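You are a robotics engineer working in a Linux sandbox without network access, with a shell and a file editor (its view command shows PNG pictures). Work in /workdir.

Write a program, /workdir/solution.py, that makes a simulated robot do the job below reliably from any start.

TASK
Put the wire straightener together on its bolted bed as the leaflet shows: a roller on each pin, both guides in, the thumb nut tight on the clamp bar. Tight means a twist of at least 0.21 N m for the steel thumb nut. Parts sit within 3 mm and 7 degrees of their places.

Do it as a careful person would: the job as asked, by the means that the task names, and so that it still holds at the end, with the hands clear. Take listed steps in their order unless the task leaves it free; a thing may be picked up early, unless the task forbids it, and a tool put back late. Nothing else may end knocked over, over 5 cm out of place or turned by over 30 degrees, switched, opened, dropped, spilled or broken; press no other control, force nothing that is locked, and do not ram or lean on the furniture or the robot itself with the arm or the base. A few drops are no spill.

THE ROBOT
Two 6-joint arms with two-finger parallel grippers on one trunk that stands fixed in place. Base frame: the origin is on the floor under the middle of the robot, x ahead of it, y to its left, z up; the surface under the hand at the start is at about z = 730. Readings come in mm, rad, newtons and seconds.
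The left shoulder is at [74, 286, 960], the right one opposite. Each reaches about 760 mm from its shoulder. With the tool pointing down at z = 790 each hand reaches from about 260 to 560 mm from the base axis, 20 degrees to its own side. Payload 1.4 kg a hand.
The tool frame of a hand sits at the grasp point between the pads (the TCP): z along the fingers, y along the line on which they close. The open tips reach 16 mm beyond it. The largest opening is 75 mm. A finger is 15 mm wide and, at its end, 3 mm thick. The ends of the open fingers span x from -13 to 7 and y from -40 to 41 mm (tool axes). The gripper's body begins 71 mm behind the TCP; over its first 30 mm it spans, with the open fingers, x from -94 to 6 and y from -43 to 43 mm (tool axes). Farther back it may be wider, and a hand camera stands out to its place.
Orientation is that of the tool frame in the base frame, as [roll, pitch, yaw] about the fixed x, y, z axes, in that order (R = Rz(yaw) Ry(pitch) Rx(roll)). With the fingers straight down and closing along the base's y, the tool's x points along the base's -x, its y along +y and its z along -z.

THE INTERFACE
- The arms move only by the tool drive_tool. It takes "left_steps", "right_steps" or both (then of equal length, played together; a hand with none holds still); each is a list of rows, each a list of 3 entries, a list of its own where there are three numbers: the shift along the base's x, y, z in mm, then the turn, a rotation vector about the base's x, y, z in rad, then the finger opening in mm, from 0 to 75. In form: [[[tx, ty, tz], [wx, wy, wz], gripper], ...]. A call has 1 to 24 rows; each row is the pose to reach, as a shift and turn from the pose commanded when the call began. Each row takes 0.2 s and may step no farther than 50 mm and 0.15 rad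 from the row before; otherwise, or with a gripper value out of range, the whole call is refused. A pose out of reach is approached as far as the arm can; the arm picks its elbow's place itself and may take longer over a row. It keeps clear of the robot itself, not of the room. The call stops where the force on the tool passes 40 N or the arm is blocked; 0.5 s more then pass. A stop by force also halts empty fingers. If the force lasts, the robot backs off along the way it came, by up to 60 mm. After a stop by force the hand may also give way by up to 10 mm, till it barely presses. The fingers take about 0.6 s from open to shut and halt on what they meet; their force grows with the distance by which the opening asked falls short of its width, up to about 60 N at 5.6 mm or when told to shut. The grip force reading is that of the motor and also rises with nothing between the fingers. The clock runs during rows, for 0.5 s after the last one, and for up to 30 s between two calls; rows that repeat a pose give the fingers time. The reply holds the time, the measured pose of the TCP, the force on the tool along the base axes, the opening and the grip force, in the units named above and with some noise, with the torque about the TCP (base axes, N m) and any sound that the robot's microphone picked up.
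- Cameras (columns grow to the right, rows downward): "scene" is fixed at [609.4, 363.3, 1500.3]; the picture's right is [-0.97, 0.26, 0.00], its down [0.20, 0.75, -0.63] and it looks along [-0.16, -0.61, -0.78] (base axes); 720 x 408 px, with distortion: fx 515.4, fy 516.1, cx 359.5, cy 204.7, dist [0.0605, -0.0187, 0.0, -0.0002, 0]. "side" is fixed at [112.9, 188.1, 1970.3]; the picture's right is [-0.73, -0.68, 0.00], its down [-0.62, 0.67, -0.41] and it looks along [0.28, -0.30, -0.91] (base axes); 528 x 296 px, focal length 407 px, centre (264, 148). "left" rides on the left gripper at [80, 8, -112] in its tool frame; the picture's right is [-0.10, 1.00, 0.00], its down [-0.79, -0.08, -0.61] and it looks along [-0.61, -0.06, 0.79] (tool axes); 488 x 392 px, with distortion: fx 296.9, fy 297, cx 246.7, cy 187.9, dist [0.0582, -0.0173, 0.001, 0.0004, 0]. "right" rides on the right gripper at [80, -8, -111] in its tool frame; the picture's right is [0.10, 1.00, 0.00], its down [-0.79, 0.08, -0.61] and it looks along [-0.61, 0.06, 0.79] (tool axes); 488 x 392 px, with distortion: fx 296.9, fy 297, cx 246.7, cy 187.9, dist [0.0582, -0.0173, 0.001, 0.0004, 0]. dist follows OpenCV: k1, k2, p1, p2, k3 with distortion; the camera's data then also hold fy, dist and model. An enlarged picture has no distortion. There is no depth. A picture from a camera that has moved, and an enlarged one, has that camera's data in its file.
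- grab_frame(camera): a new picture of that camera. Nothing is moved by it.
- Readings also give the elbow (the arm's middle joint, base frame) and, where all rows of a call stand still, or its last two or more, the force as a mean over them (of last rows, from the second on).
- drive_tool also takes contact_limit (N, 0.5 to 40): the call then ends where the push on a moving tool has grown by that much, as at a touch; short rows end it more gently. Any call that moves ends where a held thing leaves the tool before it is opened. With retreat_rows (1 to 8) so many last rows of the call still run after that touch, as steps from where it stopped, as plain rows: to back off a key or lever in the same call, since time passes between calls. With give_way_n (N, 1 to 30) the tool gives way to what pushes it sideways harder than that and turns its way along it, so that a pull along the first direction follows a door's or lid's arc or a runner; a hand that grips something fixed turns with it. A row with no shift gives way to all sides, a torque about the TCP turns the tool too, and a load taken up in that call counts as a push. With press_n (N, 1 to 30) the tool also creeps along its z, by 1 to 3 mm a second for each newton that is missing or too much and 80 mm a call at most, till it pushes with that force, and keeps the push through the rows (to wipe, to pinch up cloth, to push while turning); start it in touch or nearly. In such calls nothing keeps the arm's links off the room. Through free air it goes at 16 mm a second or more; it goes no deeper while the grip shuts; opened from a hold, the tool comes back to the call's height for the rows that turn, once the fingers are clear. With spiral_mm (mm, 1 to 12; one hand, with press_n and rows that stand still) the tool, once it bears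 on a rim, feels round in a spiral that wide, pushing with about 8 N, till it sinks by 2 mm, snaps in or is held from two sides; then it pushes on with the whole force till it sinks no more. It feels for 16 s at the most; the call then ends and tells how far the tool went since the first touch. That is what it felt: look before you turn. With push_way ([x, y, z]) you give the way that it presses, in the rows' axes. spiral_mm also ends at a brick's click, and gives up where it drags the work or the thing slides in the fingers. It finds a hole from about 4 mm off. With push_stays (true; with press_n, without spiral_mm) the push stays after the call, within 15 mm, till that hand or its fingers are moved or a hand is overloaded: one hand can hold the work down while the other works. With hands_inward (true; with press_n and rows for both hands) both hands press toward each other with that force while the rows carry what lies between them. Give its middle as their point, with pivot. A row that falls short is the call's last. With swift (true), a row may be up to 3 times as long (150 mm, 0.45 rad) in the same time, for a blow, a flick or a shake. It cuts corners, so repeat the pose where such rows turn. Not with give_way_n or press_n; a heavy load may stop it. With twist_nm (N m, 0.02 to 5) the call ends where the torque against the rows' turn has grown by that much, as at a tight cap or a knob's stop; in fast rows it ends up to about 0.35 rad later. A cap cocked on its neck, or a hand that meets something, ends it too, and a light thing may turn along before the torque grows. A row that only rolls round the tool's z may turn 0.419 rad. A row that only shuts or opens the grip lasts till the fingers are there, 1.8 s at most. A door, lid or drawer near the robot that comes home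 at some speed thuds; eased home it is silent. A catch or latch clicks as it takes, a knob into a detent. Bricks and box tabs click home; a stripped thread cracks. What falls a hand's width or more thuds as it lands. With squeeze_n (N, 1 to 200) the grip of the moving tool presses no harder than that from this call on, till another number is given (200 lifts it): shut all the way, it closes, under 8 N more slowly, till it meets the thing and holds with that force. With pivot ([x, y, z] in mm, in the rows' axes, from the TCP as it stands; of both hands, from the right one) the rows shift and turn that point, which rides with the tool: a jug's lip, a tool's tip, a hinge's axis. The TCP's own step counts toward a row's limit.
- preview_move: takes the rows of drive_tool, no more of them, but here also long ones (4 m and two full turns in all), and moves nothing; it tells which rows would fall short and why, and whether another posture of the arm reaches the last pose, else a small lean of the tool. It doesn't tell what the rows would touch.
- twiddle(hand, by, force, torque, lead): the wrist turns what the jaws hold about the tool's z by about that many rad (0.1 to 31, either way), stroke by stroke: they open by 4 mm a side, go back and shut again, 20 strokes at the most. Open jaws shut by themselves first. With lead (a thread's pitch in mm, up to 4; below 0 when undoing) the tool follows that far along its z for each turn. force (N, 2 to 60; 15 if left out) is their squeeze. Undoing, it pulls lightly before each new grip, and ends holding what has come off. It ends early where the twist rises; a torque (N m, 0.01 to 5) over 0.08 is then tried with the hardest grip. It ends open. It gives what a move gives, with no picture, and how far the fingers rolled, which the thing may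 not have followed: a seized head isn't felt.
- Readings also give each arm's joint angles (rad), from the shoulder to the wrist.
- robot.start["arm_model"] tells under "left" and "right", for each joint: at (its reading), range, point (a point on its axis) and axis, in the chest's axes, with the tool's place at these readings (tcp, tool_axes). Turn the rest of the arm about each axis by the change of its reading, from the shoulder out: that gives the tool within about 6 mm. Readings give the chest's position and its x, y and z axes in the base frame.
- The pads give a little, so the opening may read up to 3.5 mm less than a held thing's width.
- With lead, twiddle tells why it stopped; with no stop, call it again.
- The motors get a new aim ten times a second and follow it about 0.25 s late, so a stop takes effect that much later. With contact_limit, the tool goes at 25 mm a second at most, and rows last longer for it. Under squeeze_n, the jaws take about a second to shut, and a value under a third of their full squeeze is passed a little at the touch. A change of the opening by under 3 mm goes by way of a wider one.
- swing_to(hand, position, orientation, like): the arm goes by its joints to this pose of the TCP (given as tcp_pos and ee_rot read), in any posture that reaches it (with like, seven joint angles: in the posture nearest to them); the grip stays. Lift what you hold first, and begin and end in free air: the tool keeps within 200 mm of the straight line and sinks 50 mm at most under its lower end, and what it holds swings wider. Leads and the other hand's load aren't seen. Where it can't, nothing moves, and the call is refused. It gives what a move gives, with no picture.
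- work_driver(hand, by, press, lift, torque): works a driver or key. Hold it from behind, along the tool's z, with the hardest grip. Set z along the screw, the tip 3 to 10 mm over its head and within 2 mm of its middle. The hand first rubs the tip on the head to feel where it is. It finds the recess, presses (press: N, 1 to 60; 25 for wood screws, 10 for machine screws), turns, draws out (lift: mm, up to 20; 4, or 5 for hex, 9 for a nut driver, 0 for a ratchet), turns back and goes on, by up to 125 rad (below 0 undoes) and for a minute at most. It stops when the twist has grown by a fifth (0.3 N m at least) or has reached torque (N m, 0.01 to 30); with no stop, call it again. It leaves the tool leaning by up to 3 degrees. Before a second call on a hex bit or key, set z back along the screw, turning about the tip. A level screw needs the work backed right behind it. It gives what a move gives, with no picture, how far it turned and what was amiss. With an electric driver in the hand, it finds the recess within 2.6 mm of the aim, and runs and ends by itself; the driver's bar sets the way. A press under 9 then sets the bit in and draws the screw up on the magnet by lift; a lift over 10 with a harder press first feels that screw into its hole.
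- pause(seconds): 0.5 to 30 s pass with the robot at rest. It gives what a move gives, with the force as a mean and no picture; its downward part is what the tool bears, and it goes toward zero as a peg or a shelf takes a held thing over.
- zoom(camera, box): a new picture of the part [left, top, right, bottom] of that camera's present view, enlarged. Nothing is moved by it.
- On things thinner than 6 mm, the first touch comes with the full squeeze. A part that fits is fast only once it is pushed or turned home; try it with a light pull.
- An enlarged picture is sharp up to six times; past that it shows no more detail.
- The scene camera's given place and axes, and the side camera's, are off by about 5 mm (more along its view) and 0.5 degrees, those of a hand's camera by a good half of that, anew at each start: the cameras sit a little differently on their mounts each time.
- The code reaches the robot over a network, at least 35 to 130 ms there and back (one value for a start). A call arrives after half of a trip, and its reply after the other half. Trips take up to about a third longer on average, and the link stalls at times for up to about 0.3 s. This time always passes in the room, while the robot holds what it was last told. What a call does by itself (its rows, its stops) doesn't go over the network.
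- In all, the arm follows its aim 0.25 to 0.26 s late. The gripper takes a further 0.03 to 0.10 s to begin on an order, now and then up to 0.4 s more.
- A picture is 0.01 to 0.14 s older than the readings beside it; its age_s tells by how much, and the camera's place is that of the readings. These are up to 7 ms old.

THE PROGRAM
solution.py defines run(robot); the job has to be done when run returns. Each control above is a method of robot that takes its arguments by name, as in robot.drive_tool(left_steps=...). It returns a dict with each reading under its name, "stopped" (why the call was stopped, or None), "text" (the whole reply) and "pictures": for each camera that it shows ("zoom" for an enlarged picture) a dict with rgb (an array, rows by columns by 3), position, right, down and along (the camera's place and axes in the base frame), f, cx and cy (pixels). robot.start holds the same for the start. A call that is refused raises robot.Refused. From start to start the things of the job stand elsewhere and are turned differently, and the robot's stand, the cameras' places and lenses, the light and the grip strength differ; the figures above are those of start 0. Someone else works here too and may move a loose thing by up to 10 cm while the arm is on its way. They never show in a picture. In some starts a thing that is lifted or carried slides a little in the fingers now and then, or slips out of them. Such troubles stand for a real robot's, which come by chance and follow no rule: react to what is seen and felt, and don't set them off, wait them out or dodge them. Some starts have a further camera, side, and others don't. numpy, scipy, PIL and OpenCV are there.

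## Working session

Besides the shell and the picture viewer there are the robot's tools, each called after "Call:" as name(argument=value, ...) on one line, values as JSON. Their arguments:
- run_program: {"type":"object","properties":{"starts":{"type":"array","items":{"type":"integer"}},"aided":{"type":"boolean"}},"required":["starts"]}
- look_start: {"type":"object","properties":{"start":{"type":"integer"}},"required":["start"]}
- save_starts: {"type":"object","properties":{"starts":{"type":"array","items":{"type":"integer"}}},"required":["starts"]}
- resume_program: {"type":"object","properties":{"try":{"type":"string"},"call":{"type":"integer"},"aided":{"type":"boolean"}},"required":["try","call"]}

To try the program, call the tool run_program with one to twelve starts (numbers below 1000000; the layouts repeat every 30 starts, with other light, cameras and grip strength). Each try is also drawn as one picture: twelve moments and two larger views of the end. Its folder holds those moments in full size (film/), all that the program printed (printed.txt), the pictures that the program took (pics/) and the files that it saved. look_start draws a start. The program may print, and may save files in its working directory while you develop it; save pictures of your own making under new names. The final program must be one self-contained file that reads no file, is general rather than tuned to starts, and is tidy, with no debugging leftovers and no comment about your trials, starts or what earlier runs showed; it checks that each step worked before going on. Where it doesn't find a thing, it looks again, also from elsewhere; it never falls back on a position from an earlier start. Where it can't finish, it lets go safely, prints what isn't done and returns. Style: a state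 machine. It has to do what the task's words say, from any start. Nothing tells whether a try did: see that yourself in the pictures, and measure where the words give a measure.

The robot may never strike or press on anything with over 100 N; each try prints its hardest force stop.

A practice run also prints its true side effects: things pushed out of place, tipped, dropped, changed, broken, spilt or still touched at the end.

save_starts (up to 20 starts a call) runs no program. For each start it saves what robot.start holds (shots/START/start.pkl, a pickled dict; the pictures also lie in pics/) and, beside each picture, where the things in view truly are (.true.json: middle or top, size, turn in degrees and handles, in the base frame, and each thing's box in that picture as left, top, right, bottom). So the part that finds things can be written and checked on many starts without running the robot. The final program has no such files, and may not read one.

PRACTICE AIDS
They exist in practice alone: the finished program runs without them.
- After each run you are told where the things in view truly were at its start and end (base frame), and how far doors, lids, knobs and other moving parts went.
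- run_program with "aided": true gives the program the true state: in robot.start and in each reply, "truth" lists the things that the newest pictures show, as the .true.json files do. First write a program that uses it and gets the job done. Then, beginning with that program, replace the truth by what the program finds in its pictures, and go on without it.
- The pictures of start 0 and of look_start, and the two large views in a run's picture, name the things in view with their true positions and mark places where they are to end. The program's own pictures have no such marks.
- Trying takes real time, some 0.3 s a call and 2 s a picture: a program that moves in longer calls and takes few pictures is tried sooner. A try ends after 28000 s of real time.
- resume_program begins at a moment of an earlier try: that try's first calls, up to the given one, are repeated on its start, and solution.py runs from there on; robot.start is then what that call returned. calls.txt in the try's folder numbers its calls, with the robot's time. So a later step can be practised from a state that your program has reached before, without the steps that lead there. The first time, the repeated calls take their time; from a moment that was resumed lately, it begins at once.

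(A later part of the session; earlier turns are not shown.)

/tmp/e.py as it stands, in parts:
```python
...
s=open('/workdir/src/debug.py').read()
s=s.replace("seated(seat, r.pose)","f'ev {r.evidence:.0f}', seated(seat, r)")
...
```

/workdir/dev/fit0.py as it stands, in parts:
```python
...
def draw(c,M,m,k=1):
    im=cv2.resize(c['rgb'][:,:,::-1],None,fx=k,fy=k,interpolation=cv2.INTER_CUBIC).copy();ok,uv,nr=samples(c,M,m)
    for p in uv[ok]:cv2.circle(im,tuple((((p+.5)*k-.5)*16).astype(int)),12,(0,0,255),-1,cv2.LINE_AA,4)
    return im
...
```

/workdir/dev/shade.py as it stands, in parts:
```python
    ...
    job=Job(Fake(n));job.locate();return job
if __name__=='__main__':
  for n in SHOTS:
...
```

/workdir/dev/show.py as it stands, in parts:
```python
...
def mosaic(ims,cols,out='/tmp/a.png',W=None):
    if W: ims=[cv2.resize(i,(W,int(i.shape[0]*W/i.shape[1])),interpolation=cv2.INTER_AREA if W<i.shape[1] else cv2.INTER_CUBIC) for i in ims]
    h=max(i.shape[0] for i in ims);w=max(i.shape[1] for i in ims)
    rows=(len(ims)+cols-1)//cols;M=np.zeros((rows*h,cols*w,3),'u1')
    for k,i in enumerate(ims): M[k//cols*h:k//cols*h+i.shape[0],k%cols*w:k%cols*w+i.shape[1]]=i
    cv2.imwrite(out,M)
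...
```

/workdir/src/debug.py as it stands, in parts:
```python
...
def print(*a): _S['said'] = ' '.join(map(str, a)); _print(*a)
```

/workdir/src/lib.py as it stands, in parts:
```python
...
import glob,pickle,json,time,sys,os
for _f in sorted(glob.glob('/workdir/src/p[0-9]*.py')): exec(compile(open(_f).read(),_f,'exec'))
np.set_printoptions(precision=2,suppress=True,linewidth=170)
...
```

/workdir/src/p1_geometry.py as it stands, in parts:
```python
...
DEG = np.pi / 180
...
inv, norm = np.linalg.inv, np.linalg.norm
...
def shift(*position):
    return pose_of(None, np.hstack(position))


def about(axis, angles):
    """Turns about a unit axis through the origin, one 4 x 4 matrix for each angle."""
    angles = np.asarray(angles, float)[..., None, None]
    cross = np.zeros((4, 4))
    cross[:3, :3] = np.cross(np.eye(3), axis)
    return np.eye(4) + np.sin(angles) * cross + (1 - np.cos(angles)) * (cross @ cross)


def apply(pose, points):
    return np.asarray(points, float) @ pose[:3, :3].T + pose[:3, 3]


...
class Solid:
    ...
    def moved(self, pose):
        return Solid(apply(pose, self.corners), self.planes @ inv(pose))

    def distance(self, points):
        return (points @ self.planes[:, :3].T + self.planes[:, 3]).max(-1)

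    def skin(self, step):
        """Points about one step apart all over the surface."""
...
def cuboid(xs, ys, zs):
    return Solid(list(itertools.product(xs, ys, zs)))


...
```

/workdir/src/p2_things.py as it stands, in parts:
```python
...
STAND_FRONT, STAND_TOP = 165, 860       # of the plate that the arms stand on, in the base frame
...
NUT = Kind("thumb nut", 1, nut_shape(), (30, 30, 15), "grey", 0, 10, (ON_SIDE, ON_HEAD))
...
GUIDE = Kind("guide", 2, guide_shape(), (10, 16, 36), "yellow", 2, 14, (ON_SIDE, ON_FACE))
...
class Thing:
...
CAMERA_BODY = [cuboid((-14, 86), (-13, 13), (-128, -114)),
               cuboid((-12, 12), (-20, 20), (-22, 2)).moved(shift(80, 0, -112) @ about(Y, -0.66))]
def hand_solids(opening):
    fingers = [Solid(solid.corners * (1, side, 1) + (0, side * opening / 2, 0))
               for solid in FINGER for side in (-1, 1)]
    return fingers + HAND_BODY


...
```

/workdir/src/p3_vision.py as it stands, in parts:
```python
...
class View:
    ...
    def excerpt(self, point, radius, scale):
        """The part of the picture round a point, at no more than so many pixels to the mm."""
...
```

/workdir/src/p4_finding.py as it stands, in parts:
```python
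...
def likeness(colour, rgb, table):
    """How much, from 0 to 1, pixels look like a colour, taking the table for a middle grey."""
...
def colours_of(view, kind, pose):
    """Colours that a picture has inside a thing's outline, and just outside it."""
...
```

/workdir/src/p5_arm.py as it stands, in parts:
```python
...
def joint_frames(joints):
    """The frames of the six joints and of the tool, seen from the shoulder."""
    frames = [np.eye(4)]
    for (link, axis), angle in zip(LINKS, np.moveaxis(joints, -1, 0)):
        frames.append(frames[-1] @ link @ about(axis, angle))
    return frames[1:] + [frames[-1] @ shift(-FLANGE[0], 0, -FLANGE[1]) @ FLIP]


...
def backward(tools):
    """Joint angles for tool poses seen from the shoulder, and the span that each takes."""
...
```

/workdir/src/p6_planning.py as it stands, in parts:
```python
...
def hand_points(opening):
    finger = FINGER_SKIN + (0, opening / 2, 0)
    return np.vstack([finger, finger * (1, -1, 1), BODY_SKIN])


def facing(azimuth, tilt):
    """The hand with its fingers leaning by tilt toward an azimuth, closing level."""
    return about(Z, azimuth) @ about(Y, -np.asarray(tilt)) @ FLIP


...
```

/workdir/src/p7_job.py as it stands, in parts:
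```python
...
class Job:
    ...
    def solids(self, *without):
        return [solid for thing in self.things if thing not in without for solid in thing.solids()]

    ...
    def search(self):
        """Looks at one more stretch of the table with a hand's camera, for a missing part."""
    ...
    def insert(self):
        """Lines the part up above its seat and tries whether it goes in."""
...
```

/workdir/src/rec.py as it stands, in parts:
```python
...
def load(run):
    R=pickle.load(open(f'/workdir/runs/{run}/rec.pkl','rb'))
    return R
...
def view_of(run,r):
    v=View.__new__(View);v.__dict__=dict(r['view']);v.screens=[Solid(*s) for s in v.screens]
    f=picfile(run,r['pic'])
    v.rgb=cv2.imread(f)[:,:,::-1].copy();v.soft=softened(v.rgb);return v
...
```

```bash
cd /workdir; cat > dev/body.py <<'E'
import sys,re;sys.path.insert(0,'/workdir/src')
from lib import *
D=pickle.load(open('/workdir/runs/033_start11/prev.pkl','rb'));R=[]
print(collections.Counter(re.sub(r'[\d.]+ (mm|rad)','',t.split('(',1)[-1].split(';')[0]) for p,t in D).most_common(12))
for poses,t in D:
    m=re.search(r'\(row (\d+): (.*?); short by ([\d.]+) mm and ([\d.]+) rad',t)
    if not m or int(m[1])!=2: continue
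    far,near=poses[:2];way=far[:3,3]-near[:3,3];P=shift(way/norm(way)*float(m[3]))@near
    R.append((m[2],P,float(m[4])))
def seg(p,a,b):
    w=b-a;s=np.clip((p-a)@w/(w@w),0,1);return norm(p-a-s[...,None]*w,axis=-1)
def feats(P):
    j=backward(P)[0];F=joint_frames(j);cam=apply(P,np.vstack([s.corners for s in CAMERA_BODY]));pts=apply(P,hand_points(75))
    stand=cuboid((-300,STAND_FRONT-60),(-600,600),(-900,STAND_TOP-960))
    base=seg(pts,np.array([0,0,-100.]),np.array([0,0,0.]));up=seg(pts,F[1][:3,3],F[2][:3,3])
    return stand.distance(pts).min(),base.min(),up.min(),hand_points(75)[base.argmin()],hand_points(75)[up.argmin()],pts[base.argmin()]
if __name__=='__main__':
  rows=[(feats(P),P,a) for w,P,a in R if 'body' in w]
  rows.sort(key=lambda r:-r[0][0])
  for f,P,a in rows[::3]: print(np.array(f[:3]).round(),f[3].round(),f[4].round(),f[5].round(),a)
E
python3 dev/body.py
```

```text
[("row 2: the arm would meet the robot's body", 317), ("row 1: the arm would meet the robot's body", 30), ('row 2: joint 4 at its end (1 is at the shoulder)', 22), ("row 4: the arm would meet the robot's body", 17), ("row 3: the arm would meet the robot's body", 15), ('row 2: joint 6 at its end (1 is at the shoulder)', 6), ("row 6: the arm would meet the robot's body", 4), ('row 4: joint 4 at its end (1 is at the shoulder)', 2), ('row 4: joint 6 at its end (1 is at the shoulder)', 2), ('row 1: joint 4 at its end (1 is at the shoulder)', 2), ('row 2: joint 4, 6 at its end (1 is at the shoulder)', 1), ("row 5: the arm would meet the robot's body", 1)]
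[110.  66.  49.] [ 7. 39. 16.] [ 7. 39. 16.] [ 60. -25.  11.] 0.0
[107.  70.  51.] [  7. -41.   6.] [  7. -41.   6.] [64. 24. 17.] 0.0
[101.  69.  50.] [ 7. 39. 16.] [ 7. 39. 16.] [69. -2.  3.] 0.0
[98. 64. 48.] [-11.  42.   1.] [-16.  41.   2.] [45. 44. 12.] 0.0
[96. 66. 50.] [  7. -41.   6.] [  1. -42.   4.] [46. 46.  8.] 0.0
[89. 67. 49.] [ 7. 44. -8.] [ 3. 43. -1.] [64. 14. 13.] 0.0
[88. 69. 49.] [ 7. 44. -8.] [ 7. 43. -3.] [ 8. 67. 12.] 0.0
[80. 66. 48.] [  7.  52. -30.] [  7.  52. -30.] [11. 60. 25.] 0.0
[74. 68. 49.] [  7.  52. -30.] [  7.  52. -30.] [43. 49. 19.] 0.0
[73. 51. 32.] [ 103.   20. -122.] [ 103.   20. -122.] [ 44. -26.  -6.] 0.0
[69. 68. 53.] [ 103.  -20. -122.] [  84.  -20. -137.] [ 60.  32. -26.] 0.0
[67. 68. 33.] [  88.   20. -103.] [ 103.   20. -122.] [ 21. -13.  64.] 0.0
[64. 68. 51.] [  7. -39.  16.] [  7. -45. -12.] [ 25.  63. -33.] 0.0
[61. 63. 46.] [-19. -62. -50.] [-33. -62. -50.] [ 50. -30.  25.] 0.0
[60. 65. 48.] [  7.  62. -50.] [  7.  62. -50.] [59. -7. 27.] 0.0
[59. 67. 48.] [  7.  62. -50.] [  7.  62. -50.] [ 59. -31.   9.] 0.0
[58. 66. 47.] [  7. -62. -50.] [  7. -62. -50.] [31. 56. 16.] 0.0
[56. 69. 51.] [ 103.   20. -122.] [  99.    7. -125.] [ 24.  64. -17.] 0.0
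[55. 65. 47.] [-19.  62. -50.] [-19.  62. -50.] [21. 57. 23.] 0.0
[53. 66. 36.] [  88.   20. -103.] [ 103.   20. -122.] [40. -5. 52.] 0.0
[53. 65. 46.] [  7. -62. -50.] [  7. -62. -50.] [ 55. -30.  14.] 0.0
[52. 61. 42.] [ 103.  -20. -122.] [ 103.  -20. -122.] [ 39. -18.  43.] 0.0
[51. 67. 48.] [  7. -62. -50.] [  7. -62. -50.] [64. 11. 15.] 0.0
[48. 66. 47.] [ 103.  -20. -122.] [ 103.  -20. -122.] [52. 41. -3.] 0.0
[45. 69. 50.] [  7.  62. -50.] [  7.  62. -50.] [51. 46. 12.] 0.0
[44. 76. 38.] [  88.    7. -103.] [ 103.   20. -122.] [23. 39. 60.] 0.0
[41. 68. 48.] [  7. -62. -50.] [  7. -62. -71.] [66. 15. -9.] 0.0
[38. 69. 50.] [  7.  62. -71.] [  7.  62. -71.] [ 66. -15.  13.] 0.0
[37. 65. 46.] [ 103.  -20. -122.] [ 103.  -20. -122.] [33. 55. 10.] 0.0
[35. 67. 49.] [ 12.  50. -68.] [ 12.  50. -68.] [35. 55. 16.] 0.0
[33. 63. 45.] [-52.  62. -50.] [-33.  62. -50.] [61.  6. 16.] 0.0
[32. 71. 52.] [  7. -62. -50.] [  7. -62. -71.] [ 48.  52. -13.] 0.0
[29. 45. 34.] [  92.   20. -130.] [  79.   20. -119.] [45. -2.  1.] 0.0
[27. 66. 48.] [  7. -62. -50.] [  7. -62. -50.] [ 38. -54.  -8.] 0.0
[25. 72. 52.] [-19. -62. -50.] [-19. -62. -50.] [69. 22. -4.] 0.0
[22. 64. 48.] [  7. -39.  16.] [  7. -62. -50.] [ 61.  18. -74.] 0.0
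[21. 65. 47.] [  7. -62. -71.] [  7. -62. -71.] [56. 34. -3.] 0.0
[16. 70. 51.] [  7. -62. -50.] [  7. -62. -71.] [ 19.  67. -29.] 0.0
[15. 70. 50.] [  7.  62. -71.] [  7.  62. -71.] [70.  1.  2.] 0.0
[14. 69. 69.] [ 103.  -20. -122.] [  84.  -20. -137.] [ 49.  48. -72.] 0.0
[ 12. 105.  88.] [  7.  62. -50.] [  7.  62. -50.] [ -5. 105. -23.] 0.0
[ 8. 93. 75.] [  7.  62. -50.] [  7.  62. -71.] [  4.  93. -25.] 0.0
[  6. 102.  63.] [  88.   20. -103.] [ 103.   20. -122.] [54. 70. 51.] 0.0
[ 5. 55. 34.] [ 103.   20. -122.] [ 103.   20. -122.] [54. -6.  6.] 0.0
[ 4. 40. 66.] [ 103.  -20. -122.] [  84.  -20. -137.] [ 39.   9. -68.] 0.0
[ 3. 71. 54.] [ -6. -62. -50.] [-13. -60. -71.] [ 48.  52. -30.] 0.0
[ 2. 82. 69.] [-19. -62. -50.] [-13. -60. -71.] [ 47.  68. -41.] 0.0
[  2. 134. 129.] [-33. -62. -50.] [-54. -60. -71.] [105. -83. -81.] 0.0
[ 2. 83. 81.] [ 12.  50. -90.] [ -24.   22. -160.] [ 80.  20. -53.] 0.0
[ 2. 76. 57.] [ 103.  -20. -122.] [ 103.  -20. -122.] [ 74. -19.  -5.] 0.0
[  2. 128. 126.] [-52.  62. -50.] [-54.  60. -71.] [ 95.  85. -84.] 0.0
[  1. 197. 176.] [-33.  62. -50.] [-94.  62. -71.] [117. 159. -64.] 0.0
[ 1. 94. 98.] [  77.   20. -128.] [  84.   20. -137.] [ 45. -82. -59.] 0.0
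[  1. 117. 127.] [  7.  62. -71.] [ 12.  50. -90.] [102. -58. -86.] 0.0
[ 1. 87. 73.] [  7.  62. -50.] [  7.  62. -71.] [ 87.   6. -47.] 0.0
[  1. 106. 116.] [-19. -62. -50.] [ 12. -50. -90.] [106.   5. -99.] 0.0
[ 1. 84. 68.] [-52. -62. -50.] [-54. -60. -71.] [ 84.  -6. -23.] 0.0
[  1. 110.  97.] [-33.  62. -50.] [-54.  60. -71.] [ 96. -53. -54.] 0.0
[  1. 111. 110.] [  7. -62. -50.] [  95.  -20. -128.] [102. -43. -96.] 0.0
[  0. 109. 115.] [-66. -62. -50.] [-94. -50. -90.] [ 108.    6. -100.] 0.0
[  0. 169. 158.] [  7.  62. -50.] [  7.  62. -71.] [121. 119. -69.] 0.0
[  0. 120. 124.] [-13.  60. -71.] [ -56.   30. -200.] [ 109.   32. -138.] 0.0
[  0. 189. 133.] [ 103.   -2. -122.] [ 103.   -2. -122.] [111. 152.  19.] 0.0
[  0. 113. 128.] [  7. -62. -71.] [ -32.  -30. -200.] [ 105.   42. -109.] 0.0
[  0. 195. 180.] [ 103.   20. -122.] [  84.   20. -137.] [173.  91. -41.] 0.0
[ -0. 157. 176.] [ 103.  -20. -122.] [  84.  -20. -137.] [ 105.  114. -127.] 0.0
[-0. 51. 35.] [ 103.   20. -122.] [ 103.   20. -122.] [ 44. -15.  21.] 0.0
[ -0. 125. 143.] [ 103.   20. -122.] [  92.   20. -130.] [114.  52. -95.] 0.0
[-0. 85. 73.] [  7.  62. -71.] [  7.  62. -71.] [ 85.  -7. -30.] 0.0
[ -0. 124. 121.] [ 12. -50. -90.] [ -32.  -30. -200.] [ 121.   -8. -126.] 0.0
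[ -0. 125. 135.] [ 103.   20. -122.] [  84.   20. -137.] [ 86. -91. -93.] 0.0
[ -0. 128. 137.] [-33. -60. -71.] [ -56.  -30. -200.] [ 121.   41. -105.] 0.0
[ -0. 153. 174.] [ 103.   20. -122.] [  84.   20. -137.] [ 134.   70. -123.] 0.0
[ -0. 229. 209.] [ 103.   20. -122.] [  84.   20. -137.] [194. 122. -57.] 0.0
[-1. 60. 51.] [ 103.   20. -122.] [ 103.   20. -122.] [ 25. -54. -21.] 0.0
[-1. 92. 84.] [  7.  62. -71.] [  7.  62. -71.] [ 86. -31. -43.] 0.0
[-1. 94. 96.] [  7.  62. -50.] [  7.  62. -71.] [ 94.   1. -80.] 0.0
[-1. 80. 49.] [  88.   20. -103.] [ 103.   20. -122.] [ 76. -18.  19.] 0.0
[ -1. 101.  88.] [-19. -62. -50.] [-33. -60. -71.] [ 92.  42. -52.] 0.0
[ -1. 196. 180.] [  7.  62. -71.] [  7.  62. -71.] [108. 164. -39.] 0.0
[-1. 86. 72.] [  7.  62. -50.] [  7.  62. -71.] [ 84.  17. -47.] 0.0
[ -1.  98. 102.] [  7. -62. -71.] [ -32.  -30. -180.] [ 97.  15. -86.] 0.0
[ -1. 102.  95.] [ 103.   -2. -122.] [  90.  -11. -132.] [ 55.  86. -52.] 0.0
[ -1. 103. 114.] [  7. -62. -71.] [ -32.  -30. -160.] [102. -16. -89.] 0.0
[ -1. 121. 110.] [  7. -62. -50.] [  7. -62. -71.] [ 95. -76. -60.] 0.0
[-1. 56. 52.] [ 103.   20. -122.] [  92.   20. -130.] [ 41. -37. -30.] 0.0
[ -1. 160. 163.] [  7. -62. -71.] [-33. -60. -71.] [ 94. 129. -86.] 0.0
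[ -1. 102. 104.] [-19.  62. -50.] [-71.  50. -90.] [101.  10. -93.] 0.0
[ -2. 119. 139.] [ 103.   20. -122.] [  84.   20. -137.] [ 103.  -56. -116.] 0.0
[-2. 47. 57.] [ 103.  -20. -122.] [ 103.  -20. -122.] [ 44.  17. -50.] 0.0
[ -2. 116. 113.] [ 103.  -20. -122.] [ 103.  -20. -122.] [111. -35. -57.] 0.0
[ -2. 257. 231.] [  7.  62. -71.] [ -56.   30. -200.] [ 147.  210. -118.] 0.0
[ -2. 113. 122.] [  84.  -20. -137.] [ -14.  -12. -200.] [ 107.   31. -122.] 0.0
[ -2.  99. 103.] [  7.  62. -50.] [ 12.  50. -90.] [ 98.  15. -87.] 0.0
[ -2. 186. 198.] [  7.  62. -71.] [  84.   20. -137.] [ 150.  111. -109.] 0.0
[ -2. 147. 151.] [-13. -60. -71.] [ -32.  -30. -200.] [ 116.   87. -122.] 0.0
[ -3. 141. 149.] [  84.  -20. -137.] [ -32.  -30. -200.] [ 108.   77. -147.] 0.0
[ -3.  95. 109.] [ 103.  -20. -122.] [ -32.  -30. -200.] [ 90.  31. -98.] 0.0
[ -3. 141. 126.] [  84.  -20. -137.] [ -32.  -30. -200.] [ 103.   70. -165.] 0.0
[ -4. 109. 123.] [ 103.  -20. -122.] [  84.  -20. -137.] [  92.   59. -101.] 0.0
[ -7. 111.  99.] [ 103.   20. -122.] [ 103.   20. -122.] [ 96. -57. -25.] 0.0
[ -8. 111.  93.] [ -32.   30. -200.] [ -32.   30. -200.] [111. -11. -13.] 0.0
[-10. 122. 101.] [ 103.   -2. -122.] [ 103.   -2. -122.] [ 98. -72. -31.] 0.0
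[-12. 135. 122.] [  7. -62. -50.] [ 103.  -20. -122.] [ 98. -92. -74.] 0.0
[-15. 127. 108.] [ 12.  50. -90.] [ -32.   30. -200.] [127. -12. -94.] 0.0
[-19.  80.  74.] [ 103.   20. -122.] [ 103.   20. -122.] [ 77.  23. -43.] 0.0
```

```bash
cd /workdir; python3 src/rec.py 032_start41 85,87 1.2 2; python3 - <<'E'
import sys;sys.path.insert(0,'/workdir/src')
from lib import *
# true layout in base frame
bar=shift(320,-421,6)@about(Z,-12*DEG); g=shift(300,-335,18)@about(Z,-165*DEG); nut=shift(354,-359,7.5); g2=shift(401,-340,18)@about(Z,78*DEG)
barb=shift(-151.0,-402.9,6)@about(Z,-12*DEG)
tool=shift(-147.4,-385.1,19.8)@facing(78*DEG,-25*DEG)
tool=bar@inv(barb)@tool
for op in (29.4,):
  P=hand_points(op);W=apply(tool,P)
  for name,t in (('guide',Thing(GUIDE,g)),('nut',Thing(NUT,nut)),('g2',Thing(GUIDE,g2))):
    d=np.min([s.distance(W) for s in t.solids()],0);print(name,d.min().round(1),P[d.argmin()],W[d.argmin()])
    print('  solids', min(s.moved(tool).distance(t.solids()[0].skin(1.5)).min() for s in hand_solids(op)).round(1))
E
```

```text
guide 3.3 [-60.53  32.47 -36.67] [ 306.47 -327.63   27.45]
  solids -3.6
nut 4.7 [-27.6  -21.8  -12.45] [ 351.22 -378.12   19.42]
  solids 5.8
g2 15.5 [-52.44 -39.2  -50.  ] [ 376.22 -344.19   42.95]
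  solids 14.1
```

View /tmp/a.png

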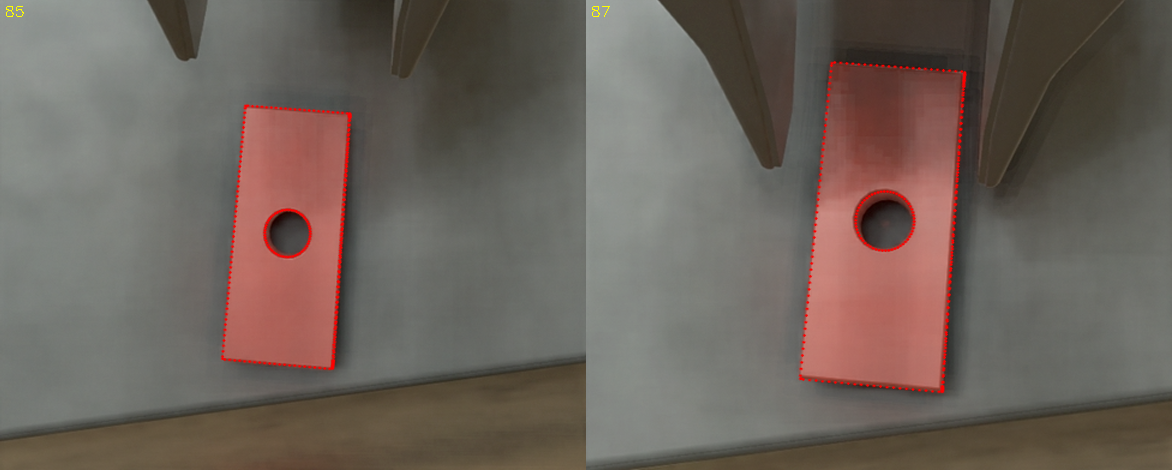

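```bash
cd /workdir; grep -n "CONFIRMED pin\|leads pin\|leads.*pin~" runs/032_start49/log.txt | cut -c1-260 | head -12; grep -B12 "CONFIRMED pin~" runs/032_start49/log.txt | cut -c1-200 | head -30; grep -h "CONFIRMED [a-z]" runs/0[23]*/log.txt | cut -c1-150 | awk '{$1="";$2="";print}' | head -70
```

```text
234: 175  355.4   leads pin~ 1,56,21 0.71; pin~ -87,123,5 0.51; gui~ 37,31,31 0.52; gui~ 42,19,33 0.48; pin~ 40,123,15 0.39; nut~ -113,6,15 0.37; nut~ -194,91,15 0.44; rol~ -118,-68,16 0.34; gui~ -279,49,8 0.48; rol~ -256,-30,16 0.44; pin~ -189,297,5 0.51; rol
247: 181  400.3   CONFIRMED pin~ 0,50,24 0.56;truth [ -32.1 -178.    33. ] yaw -97 tilt 0
601: 446 1072.0   leads pin~ 1,56,21 0.71; pin~ -56,-225,5 0.68; gui~ 39,23,28 0.53; pin -64,-193,21 0.52; gui -282,54,18 0.50; rol~ 21,23,48 0.32; rol~ -120,-70,16 0.34; pin~ -189,295,5 0.50; rol~ -260,-21,16 0.39; rol~ -197,94,16 0.34; gui~ -218,281,8 0.46; 
618: 452 1116.0   CONFIRMED pin~ 0,53,22 0.54;truth [ -32.1 -178.    33. ] yaw -97 tilt 0
737: 523 1316.3   leads gui~ -103,-74,8 0.50; gui~ 38,30,31 0.53; pin~ -120,136,5 0.47; pin~ 40,123,15 0.40; rol~ -255,-24,16 0.46; gui~ -261,13,8 0.44; rol~ -276,50,16 0.45; pin~ -203,93,5 0.39; pin~ -188,301,5 0.46; pin~ -252,-340,5 0.48; pin~ -113,-356,5 0.
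847: 586 1500.5   leads pin~ 1,56,21 0.72; gui~ 37,30,31 0.52; gui~ 63,91,22 0.47; gui~ 43,116,15 0.43; pin~ -117,126,5 0.47; rol~ -115,-72,16 0.34; pin~ -189,84,5 0.38; rol~ -253,-34,16 0.40; pin~ -140,280,5 0.37; pin~ -251,-353,5 0.45; pin~ -112,-370,5 0.39;
860: 592 1545.2   CONFIRMED pin~ -2,51,22 0.56;truth [ -32.1 -178.    33. ] yaw -97 tilt 0
 175  355.4   things ree -29,314,9 0.74; ree -129,313,10 0.62; rol -3,-300,6 0.75; rol 115,-147,6 0.75; rol 88,-295,8 0.74; gui -47,141,18 0.71; rac -155,-201,13 0.50;
 175  355.4 CHOOSE cpu 102
 175  355.4 CONFIRM cpu 102
 176  388.8   travel r (-217.2 -331.5 265.0 yaw 165 lean 0.0) miss [-0.2 -0.0 -1.0 | -0.2 0.3 0.2] F [0.  0.4 0.2] gap 74.9
 178  395.9   travel l (-13.3 89.5 101.5 yaw 113 lean 5.0) miss [0.5 -1.5 0.4 | -0.2 -0.3 0.1] F [ 0.9 -0.3  1.1] gap 74.4
 180  400.3   travel l (-35.4 54.7 101.5 yaw -177 lean 5.0) miss [0.3 0.0 -1.2 | 0.2 0.0 -0.4] F [-4.   2.5  0.5] gap 74.4
 181  400.3   BOTH pin z 47 axis z 1.00 x 0 -> 0.18 (-18.3 94.6 47.0 yaw -0 lean 0.0)
 181  400.3   BOTH pin z 30 axis z 1.00 x 0 -> 0.15 (-21.7 83.4 30.3 yaw 0 lean 0.0)
 181  400.3   BOTH pin z 21 axis z 1.00 x 0 -> 0.10 (-5.3 51.2 21.1 yaw -0 lean 0.1)
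 181  400.3   BOTH pin z 23 axis z 0.00 x 0 -> 0.56 (0.0 50.0 23.7 yaw 91 lean 90.0)
 181  400.3   BOTH pin z 14 axis z 0.00 x 0 -> 0.00 (-0.2 29.9 14.4 yaw 102 lean 90.0)
 181  400.3   BOTH pin z 5 axis z 0.00 x 0 -> 0.00 (-2.0 12.5 5.0 yaw 0 lean 90.0)
 181  400.3   CONFIRMED pin~ 0,50,24 0.56;truth [ -32.1 -178.    33. ] yaw -97 tilt 0
--
 449 1111.7   travel l (-13.2 89.2 101.5 yaw 113 lean 5.0) miss [0.0 -2.1 -2.1 | -0.2 -0.2 -0.8] F [ 1.5 -2.2  0.6] gap 74.4
 451 1116.0   travel l (-35.3 54.4 101.5 yaw -177 lean 5.0) miss [0.0 0.4 -1.1 | 0.1 0.1 -0.3] F [-3.1  2.  -1.1] gap 74.4
 452 1116.0   BOTH pin z 47 axis z 1.00 x 0 -> 0.12 (2.6 84.8 46.8 yaw 0 lean 0.0)
 452 1116.0   BOTH pin z 30 axis z 1.00 x 0 -> 0.17 (-21.1 83.9 30.2 yaw -0 lean 0.0)
 452 1116.0   BOTH pin z 21 axis z 1.00 x 0 -> 0.14 (1.5 51.1 21.1 yaw -0 lean 0.0)
 452 1116.0   BOTH pin z 23 axis z 0.00 x 0 -> 0.54 (0.1 53.3 22.1 yaw -90 lean 90.0)
 452 1116.0   BOTH pin z 14 axis z 0.00 x 0 -> 0.04 (2.7 48.6 14.9 yaw -90 lean 90.0)
 452 1116.0   BOTH pin z 5 axis z 0.00 x 0 -> 0.00 (-3.5 12.0 5.0 yaw 174 lean 90.0)
 452 1116.0   BOTH pin z 39 axis z 0.97 x 0 -> 0.00 (9.3 44.2 4.5 yaw 135 lean 59.1)
 452 1116.0   BOTH pin z 28 axis z 0.97 x 0 -> 0.26 (-39.8 53.2 13.3 yaw -132 lean 1.2)
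 452 1116.0   BOTH pin z 17 axis z -0.26 x 0 -> 0.26 (-39.8 53.1 13.3 yaw 48 lean 1.3)
 452 1116.0   BOTH pin z 12 axis z -0.26 x 0 -> 0.16 (-12.9 79.1 19.4 yaw 177 lean 82.4)
 452 1116.0   CONFIRMED pin~ 0,53,22 0.54;truth [ -32.1 -178.    33. ] yaw -97 tilt 0
--
 586 1500.5   things ree -29,314,9 0.74; ree -129,313,10 0.62; rol -3,-300,6 0.75; rol 115,-147,6 0.75; rol 88,-295,8 0.74; gui -47,141,18 0.71; rac -150,-207,13 0.50;
 586 1500.5 CHOOSE cpu 348
  CONFIRMED pin~ -29,-242,4 0.55;truth [ -25.3 -245.3 5. ] yaw -6 tilt 90
  CONFIRMED rol -69,-338,5 0.72;truth [ -63.9 -339.4 7. ] yaw -99 tilt 0
  CONFIRMED pin~ -32,-241,5 0.53;truth [ -26.3 -244.3 5. ] yaw 174 tilt 90
  CONFIRMED rol -64,-335,5 0.73;truth [ -58.9 -337.4 7. ] yaw -99 tilt 0
  CONFIRMED pin~ -33,-240,4 0.60;truth [ -29.3 -242.3 5. ] yaw 173 tilt 90
  CONFIRMED rol -62,-334,5 0.73;truth [ -56.9 -337.4 7. ] yaw -99 tilt 0
  CONFIRMED pin~ -34,-239,4 0.60;truth [ -29.3 -242.3 5. ] yaw 173 tilt 90
  CONFIRMED rol -62,-336,4 0.72;truth [ -56.9 -337.4 7. ] yaw -99 tilt 0
  CONFIRMED gui~ 101,71,4 0.72;truth [98.2 68.3 5. ] yaw -70 tilt 90
  CONFIRMED rol -62,-336,4 0.72;truth [ -56.9 -337.4 7. ] yaw -99 tilt 0
  CONFIRMED rol -61,-336,4 0.71;truth [ -56.9 -337.4 7. ] yaw -99 tilt 0
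  CONFIRMED gui~ -40,73,20 0.47;truth [-20.9 94.8 28. ] yaw 90 tilt 0
  CONFIRMED rol~ -156,-330,14 0.68;truth [-150.9 -329.9 16. ] yaw 80 tilt 90
  CONFIRMED rol -62,-336,4 0.72;truth [ -56.9 -337.4 7. ] yaw -99 tilt 0
  CONFIRMED gui~ -40,73,19 0.52;truth [-20.9 94.8 28. ] yaw 90 tilt 0
  CONFIRMED nut -203,117,21 0.59;truth [-106.4 210.4 14. ] yaw 12 tilt 90
  CONFIRMED rol -62,-336,4 0.72;truth [ -56.9 -337.4 7. ] yaw -99 tilt 0
  CONFIRMED rol -148,54,7 0.73;truth [-145.7 50.2 7. ] yaw -178 tilt 0
  CONFIRMED pin -20,-204,33 0.59;truth [ -23.1 -185.7 33. ] yaw -121 tilt 0
  CONFIRMED gui -118,24,17 0.69;truth [-123.3 40.1 18. ] yaw 125 tilt 0
  CONFIRMED rol -202,-241,6 0.78;truth [-203.4 -222.2 7. ] yaw 13 tilt 0
  CONFIRMED pin~ -0,54,21 0.58;truth [-7.1 19.5 31. ] yaw -61 tilt 0
  CONFIRMED rol -263,-348,6 0.73;truth [-275.8 -343.6 7. ] yaw -101 tilt 0
  CONFIRMED rol -32,-140,6 0.75;truth [ -44.3 -137.4 7. ] yaw 5 tilt 180
  CONFIRMED rol 66,-315,8 0.77;truth [ 60.3 -311.2 7. ] yaw -167 tilt 0
  CONFIRMED gui~ 245,-255,5 0.48;truth [ -30. -100.9 28. ] yaw -91 tilt 0
  CONFIRMED gui -21,-422,17 0.72;truth [ -30.3 -419.9 18. ] yaw 50 tilt 0
  CONFIRMED nut~ -2,-53,19 0.46;truth [-297.1 -232.3 7. ] yaw 109 tilt 0
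  CONFIRMED pin -142,-179,34 0.62;truth [-125.7 -179.3 33. ] yaw -110 tilt 0
  CONFIRMED pin -106,-190,33 0.63;truth [ -89.6 -192. 33. ] yaw -110 tilt 0
  CONFIRMED nut -289,-244,4 0.57;truth [-297.1 -232.3 7. ] yaw 109 tilt 0
  CONFIRMED nut~ 52,4,53 0.74;truth [40. 12.9 52. ] yaw -44 tilt 90
  CONFIRMED rol -239,-114,10 0.72;truth [-239.1 -119.3 7. ] yaw -175 tilt 0
  CONFIRMED rol 34,-400,9 0.76;truth [ 31.3 -400.7 7. ] yaw 110 tilt 0
  CONFIRMED rol -33,-324,6 0.75;truth [ -30. -327.2 7. ] yaw -72 tilt 0
  CONFIRMED gui -99,114,16 0.73;truth [-98.4 106.4 18. ] yaw -72 tilt 0
  CONFIRMED blo -178,151,7 0.75;truth [-178.5 151.4 8. ] yaw 104 tilt 0
  CONFIRMED bar -172,29,6 0.82;truth [-173. 29.4 6. ] yaw -50 tilt 0
  CONFIRMED pin~ 0,50,24 0.56;truth [ -32.1 -178. 33. ] yaw -97 tilt 0
  CONFIRMED nut -289,-246,7 0.63;truth [-283.8 -244.1 7. ] yaw 109 tilt 0
  CONFIRMED pin~ 0,53,22 0.54;truth [ -32.1 -178. 33. ] yaw -97 tilt 0
  CONFIRMED pin~ -2,51,22 0.56;truth [ -32.1 -178. 33. ] yaw -97 tilt 0
```

```bash
cd /workdir; cat > /tmp/ph.py <<'E'
import sys;sys.path.insert(0,'/workdir/src')
from rec import *
ims=[]
for f in sorted(glob.glob('/workdir/runs/0[23]*/rec.pkl')):
    run=f.split('/')[-2]
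    try:R=load(run)
    except Exception: continue
    for r in R:
        if 'other' in r and r['shape'] in('PIN','NUT') and r['support']>.45:
            try:v=view_of(run,r)
            except Exception: continue
            k=globals()[r['shape']];ins,out=colours_of(v,k,r['pose'])
            g=likeness('green',ins,v.table).mean();y=likeness('yellow',ins,v.table).mean();gr=likeness('grey',ins,v.table).mean()
            print(len(ims),run,r['pic'],r['shape'],r['pose'][:3,3].round(),f"score {r['support']:.2f} grey {gr:.2f} green {g:.2f} yellow {y:.2f} outgreen {likeness('green',out,v.table).mean():.2f}")
            e=v.excerpt(r['pose'][:3,3],35,3);ims.append(cv2.resize(draw(e,[],1,text=len(ims)),(200,200)))
mosaic(ims,7)
E
python3 /tmp/ph.py
```

```text
0 026_start0 63 PIN [ -29. -242.    4.] score 0.55 grey 1.00 green 0.00 yellow 0.39 outgreen 0.00
1 026_start0 92 PIN [ -32. -241.    5.] score 0.53 grey 1.00 green 0.00 yellow 0.28 outgreen 0.00
2 026_start0 121 PIN [ -33. -240.    4.] score 0.60 grey 1.00 green 0.00 yellow 0.33 outgreen 0.00
3 026_start0 150 PIN [ -34. -239.    4.] score 0.60 grey 1.00 green 0.00 yellow 0.31 outgreen 0.00
4 026_start0 472 NUT [ -65. -333.   11.] score 0.50 grey 0.83 green 0.00 yellow 0.00 outgreen 0.00
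5 026_start0 478 NUT [-41.  61.  43.] score 0.61 grey 0.59 green 0.34 yellow 0.05 outgreen 0.90
6 026_start0 478 NUT [-41.  61.  49.] score 0.50 grey 0.64 green 0.34 yellow 0.06 outgreen 0.77
7 026_start0 478 NUT [-41.  61.  49.] score 0.50 grey 0.64 green 0.34 yellow 0.06 outgreen 0.76
8 026_start0 478 NUT [-47.  55.  51.] score 0.50 grey 0.55 green 0.07 yellow 0.05 outgreen 1.00
9 026_start0 482 NUT [-42.  53.  38.] score 0.51 grey 0.00 green 0.59 yellow 0.06 outgreen 1.00
10 026_start0 482 NUT [-48.  54.  46.] score 0.61 grey 0.48 green 0.05 yellow 0.04 outgreen 1.00
11 026_start0 482 NUT [-41.  62.  49.] score 0.52 grey 0.60 green 0.39 yellow 0.08 outgreen 0.75
12 026_start0 482 NUT [-48.  54.  51.] score 0.52 grey 0.53 green 0.07 yellow 0.07 outgreen 1.00
13 026_start0 486 NUT [-203.  117.   21.] score 0.59 grey 0.79 green 0.00 yellow 0.01 outgreen 0.00
14 026_start0 486 NUT [-205.  117.   24.] score 0.63 grey 0.78 green 0.00 yellow 0.00 outgreen 0.00
15 026_start0 511 NUT [ -65. -332.   11.] score 0.51 grey 0.84 green 0.00 yellow 0.00 outgreen 0.00
16 026_start0 521 NUT [-41.  53.  38.] score 0.48 grey 0.00 green 0.62 yellow 0.04 outgreen 1.00
17 026_start0 521 NUT [-48.  54.  46.] score 0.60 grey 0.53 green 0.05 yellow 0.05 outgreen 1.00
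18 026_start0 521 NUT [-42.  66.  53.] score 0.49 grey 0.70 green 0.58 yellow 0.07 outgreen 0.74
19 026_start17 66 PIN [ -20. -204.   33.] score 0.59 grey 0.59 green 0.00 yellow 0.72 outgreen 0.00
20 027_start3 370 PIN [-0. 54. 21.] score 0.58 grey 0.71 green 0.98 yellow 0.00 outgreen 0.95
21 030_start19 160 NUT [ -2. -53.  19.] score 0.52 grey 0.28 green 0.85 yellow 0.18 outgreen 0.00
22 031_start15 79 PIN [-142. -179.   34.] score 0.62 grey 0.57 green 0.00 yellow 0.66 outgreen 0.00
23 031_start15 83 PIN [-106. -190.   33.] score 0.63 grey 0.53 green 0.00 yellow 0.76 outgreen 0.00
24 031_start19 133 NUT [-289. -244.    4.] score 0.57 grey 1.00 green 0.00 yellow 0.00 outgreen 0.00
25 031_start19 188 NUT [52.  4. 53.] score 0.74 grey 0.60 green 0.07 yellow 0.77 outgreen 0.23
26 031_start19 188 NUT [54.  4. 51.] score 0.70 grey 0.63 green 0.07 yellow 0.73 outgreen 0.20
27 032_start49 182 PIN [ 0. 50. 24.] score 0.56 grey 0.69 green 0.95 yellow 0.04 outgreen 0.99
28 032_start49 288 NUT [ -10. -303.   12.] score 0.55 grey 0.02 green 0.00 yellow 0.14 outgreen 0.00
29 032_start49 292 NUT [-289. -246.    7.] score 0.63 grey 1.00 green 0.00 yellow 0.41 outgreen 0.00
30 032_start49 453 PIN [ 0. 53. 22.] score 0.54 grey 0.69 green 1.00 yellow 0.00 outgreen 0.98
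31 032_start49 593 PIN [-2. 51. 22.] score 0.56 grey 0.67 green 0.99 yellow 0.00 outgreen 0.92
```

View /tmp/a.png

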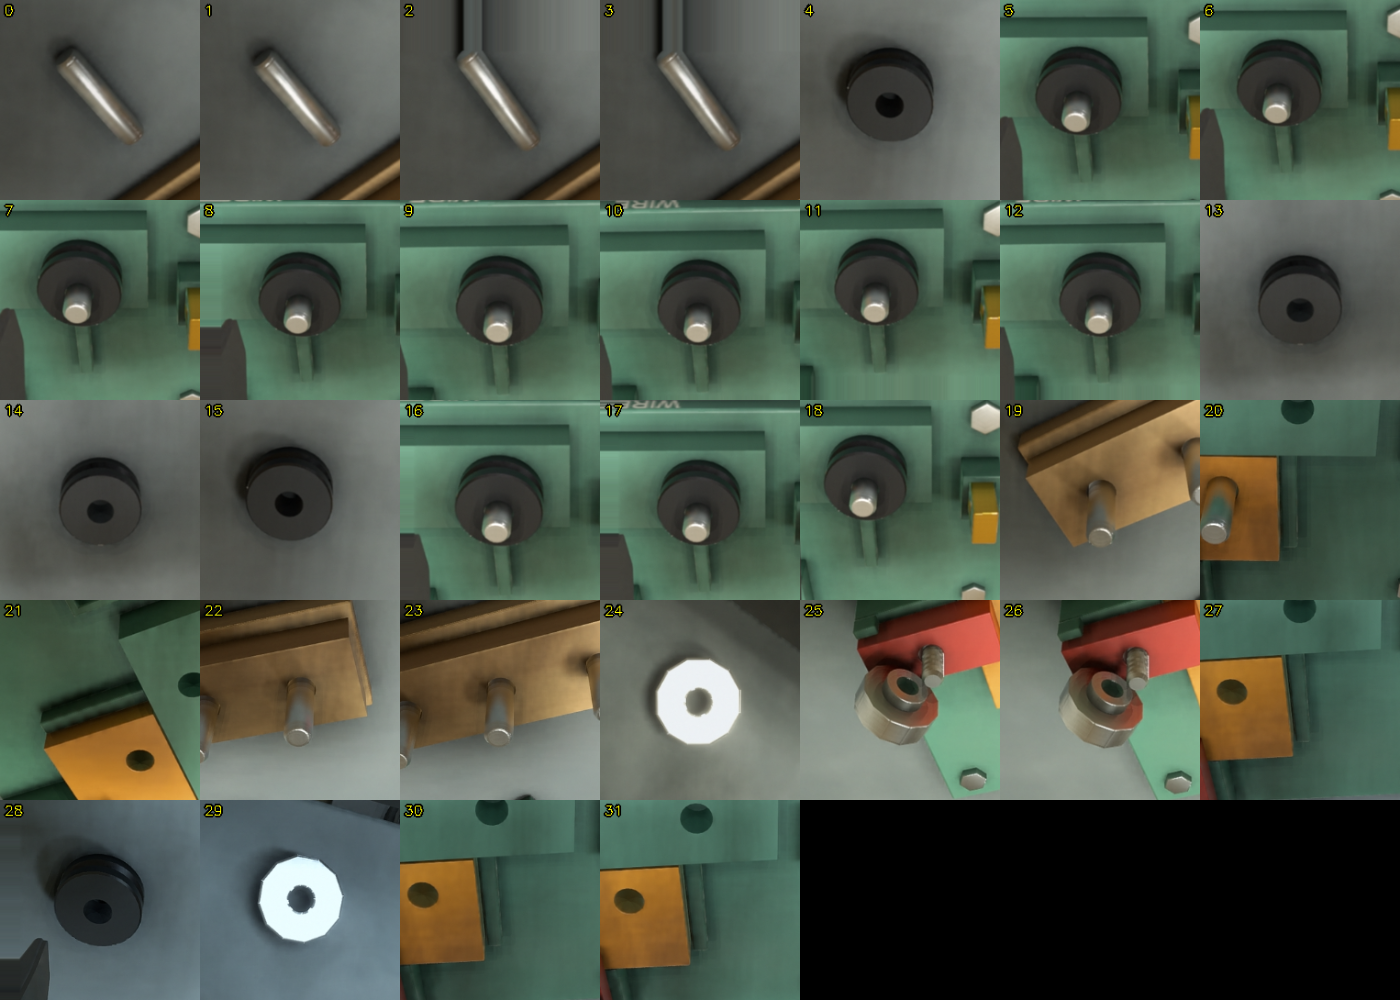

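```bash
cd /workdir; cat src/ed.py; cat dev/plan.py | head -60; cat src/x_drop.py src/x_lay.py | head -70
```

```text
def sub(part, old, new):
    import glob
    path = glob.glob(f'/workdir/src/{part}*.py')[0]
    s = open(path).read(); assert s.count(old) == 1, (path, old[:60], s.count(old)); open(path, 'w').write(s.replace(old, new))
import sys;sys.path.insert(0,'/workdir/src')
from lib import *
B=pickle.load(open('/workdir/dev/beds.pkl','rb'))
NM={'slide block':BLOCK,'grooved roller':ROLLER,'wire guide':GUIDE,'clamp bar':BAR,'steel thumb nut':NUT,'pin rack':RACK,'axle pin':PIN}
class R:pass
def world(s):
    M=(B[s]+B[s+30])/2;base=inv(shift(M[:2,3],730)@about(Z,yaw_of(M)));r=R();r.start=shot(s);r.Refused=KeyError
    job=Job(r);scene=View(r.start['pictures']['scene']);scene.pose=base@scene.pose;scene.table=table_colour(scene);job.room=Room(-317,-429,find_easel(scene),base,scene)
    for a in job.arms:a.shoulder=base@a.shoulder
    job.loose=[Thing(NM[t['name']],base@shift(t['centre'])@about(Z,t['yaw']*DEG)) for t in truth(s) if t['name'] in NM]
    job.tight=True;job.lay_out_rests()
    return job
tilt=lambda T:round(np.arctan2(-T[2,0],-T[2,2])/DEG)
def play(job,only=None):
    out=[]
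    while job.next_seat:
        seat=job.next_seat
        if only and seat.kind not in only:
            t=next(t for t in job.loose if t.kind is seat.kind);job.loose.remove(t);seat.thing=t;t.pose=seat.pose;seat.checked=True;continue
        t0=time.time()
        try:job.choose()
        except Setback as e:out.append(f'FAIL {seat.kind.name}');t=next(t for t in job.loose if t.kind is seat.kind);job.loose.remove(t);seat.thing=t;t.pose=seat.pose;seat.checked=True;continue
        p=job.plan;n=seat.kind.name.split()[-1][:3]
        if p.seat is seat:
            out.append(f'{n}:{p.arm.side[0]}{tilt(p.thing.pose@p.grip)}>{tilt(p.goal@p.grip)}/{p.cost:.0f}');job.loose.remove(p.thing);seat.thing=p.thing;p.thing.pose=seat.pose;seat.checked=True
        else:
            out.append(f'[{n} {p.arm.side[0]} w{p.width:.0f} {tilt(p.thing.pose@p.grip)}>{tilt(p.goal@p.grip)} {p.thing.at[0]:.0f},{p.thing.at[1]:.0f}->{p.goal[0,3]:.0f},{p.goal[1,3]:.0f}{"" if upright(p.seat.pose) else "~"} /{p.cost:.0f} {time.time()-t0:.0f}s]');p.thing.pose=p.seat.pose
    return out
if __name__=='__main__':
  for s in map(int,sys.argv[1].split(',')):
    job=world(s);print(s,*play(job,None if len(sys.argv)>2 else (BLOCK,BAR,NUT,GUIDE)),end=" ")
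    seat=job.seats[2];job.plan=Plan();keep=job.seats;job.seats=keep[:3];arm,g,lo,hi=job.widest_sweep(seat);print('sweep',arm.side[0],tilt(g),round((hi-lo)/DEG),flush=True)
CAP = 1000
def arrange_drops(job, drops, seed=0):
    """drops: indices of the carries in which the part is let fall"""
    rng = np.random.default_rng(int(abs(job.robot.start['left_tcp_pos'][0]) * 10) + seed)
    c0, s0, count = Job.carry, Arm.send, collections.Counter()
    def carry(self):
        seat = self.next_seat; count[seat] += 1
        if count[seat] > 1 or seat not in drops: return c0(self)
        def send(arm, aims, **k):
            Arm.send = s0
            cut = int(len(aims) * rng.uniform(0.15, 0.85)); log('  X DROP at row', cut, 'of', len(aims))
            rows = list(aims[:cut + 2]); steps = []
            if len(rows) > 24: s0(arm, rows[:-24]); rows = rows[-24:]
            for i, row in enumerate(rows):
                t = between(arm.command, row); steps.append([t[:3].tolist(), t[3:].tolist(), 0 if i < len(rows) - 3 else self.plan.width + 9])
            try: arm.reply = arm.robot.drive_tool(**{arm.side + '_steps': steps})
            except arm.robot.Refused as e: log('  X refused', e); raise Setback('refused')
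            arm.command = rows[-1]; arm.note(arm.reading_in(arm.reply)); arm.set_fingers(0)
            raise Setback('the held thing left the tool (test)')
        Arm.send = send
        return c0(self)
    Job.carry = carry
    r0 = Job.survey
    def survey(self):
        r = r0(self)
        for k in self.fallen: log('  X truth', *_true(self, k.name))
        return r
    Job.survey = survey
CAP = 1300
def prepare(job):
    rng = np.random.default_rng(int(abs(job.robot.start['left_tcp_pos'][0]) * 10) + SEED)
    by = lambda k: [s for s in job.seats if s.kind is k][::-1]
    todo, seats = {}, []
    pools = {k: by(k) for k in PARTS}
    for kind, how in CASES:
        seat = pools[kind].pop(0); seat.host = None; seats.append(seat); todo[seat] = list(how)
    job.seats, job.tight = seats, True
    p0, d0, g0, c0, s0 = Job.plans_for, Job.set_down, Job.grasp, Job.carry, Arm.send
    def plans_for(self, things, seat):
        if not todo[seat] or todo[seat][0] == 'drop' or not things: return p0(self, things, seat)
        rest = seat.kind.rests[todo[seat][0]]
        thing = min(things, key=lambda t: (upright(t.pose), t.at[0])); solids = self.obstacles(thing)
        choices = pick_choices(self.arms, thing, solids)
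        for _ in range(400):
            spot = np.r_[rng.uniform(-220, 60), rng.uniform(-330, 250), 0]
            if min(s.distance(spot + 4 * Z) for s in solids) < 30: continue
            plan = best_plan(choices, thing, Seat(seat.kind, shift(spot) @ about(Z, rng.uniform(0, 6.3)) @ rest, 0, 0), solids)
            if plan.cost < 32: self.setbacks[seat] -= 1; return [plan]
        log('  X cannot lay'); todo[seat] = []; return p0(self, things, seat)
    def set_down(self):
        seat = self.next_seat; r = d0(self)
        if r is State.CHOOSE and todo[seat] and todo[seat][0] != 'drop':
            todo[seat].pop(0)
            if not todo[seat]: self.setbacks[seat] -= 1; raise Setback('forget it (test)')
        return r
    def grasp(self):
        seat = self.next_seat
        if not todo[seat] and self.plan.seat is seat and (seat.kind not in (PIN, GUIDE) or not on_bed(self.plan.thing.at) and self.plan.thing.at[2] > 26):
            if seat.kind is PIN and self.missing([PIN]) or any(not upright(t.pose) for t in self.loose): return g0(self)
            log('  X DONE', seat.kind.name, *_truth(self, seat.kind.name, self.plan.thing.at[:2])); seat.checked = True; return State.CHOOSE
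        return g0(self)
    def carry(self):
        seat = self.next_seat
        if not todo[seat] or todo[seat][0] != 'drop': return c0(self)
        todo[seat].pop(0)
        def send(arm, aims, **k):
            Arm.send = s0
            cut = int(len(aims) * rng.uniform(*CUT)); log('  X DROP at row', cut, 'of', len(aims))
            rows = list(aims[:cut + 3]); steps = []
            if len(rows) > 24: s0(arm, rows[:-24]); rows = rows[-24:]
```

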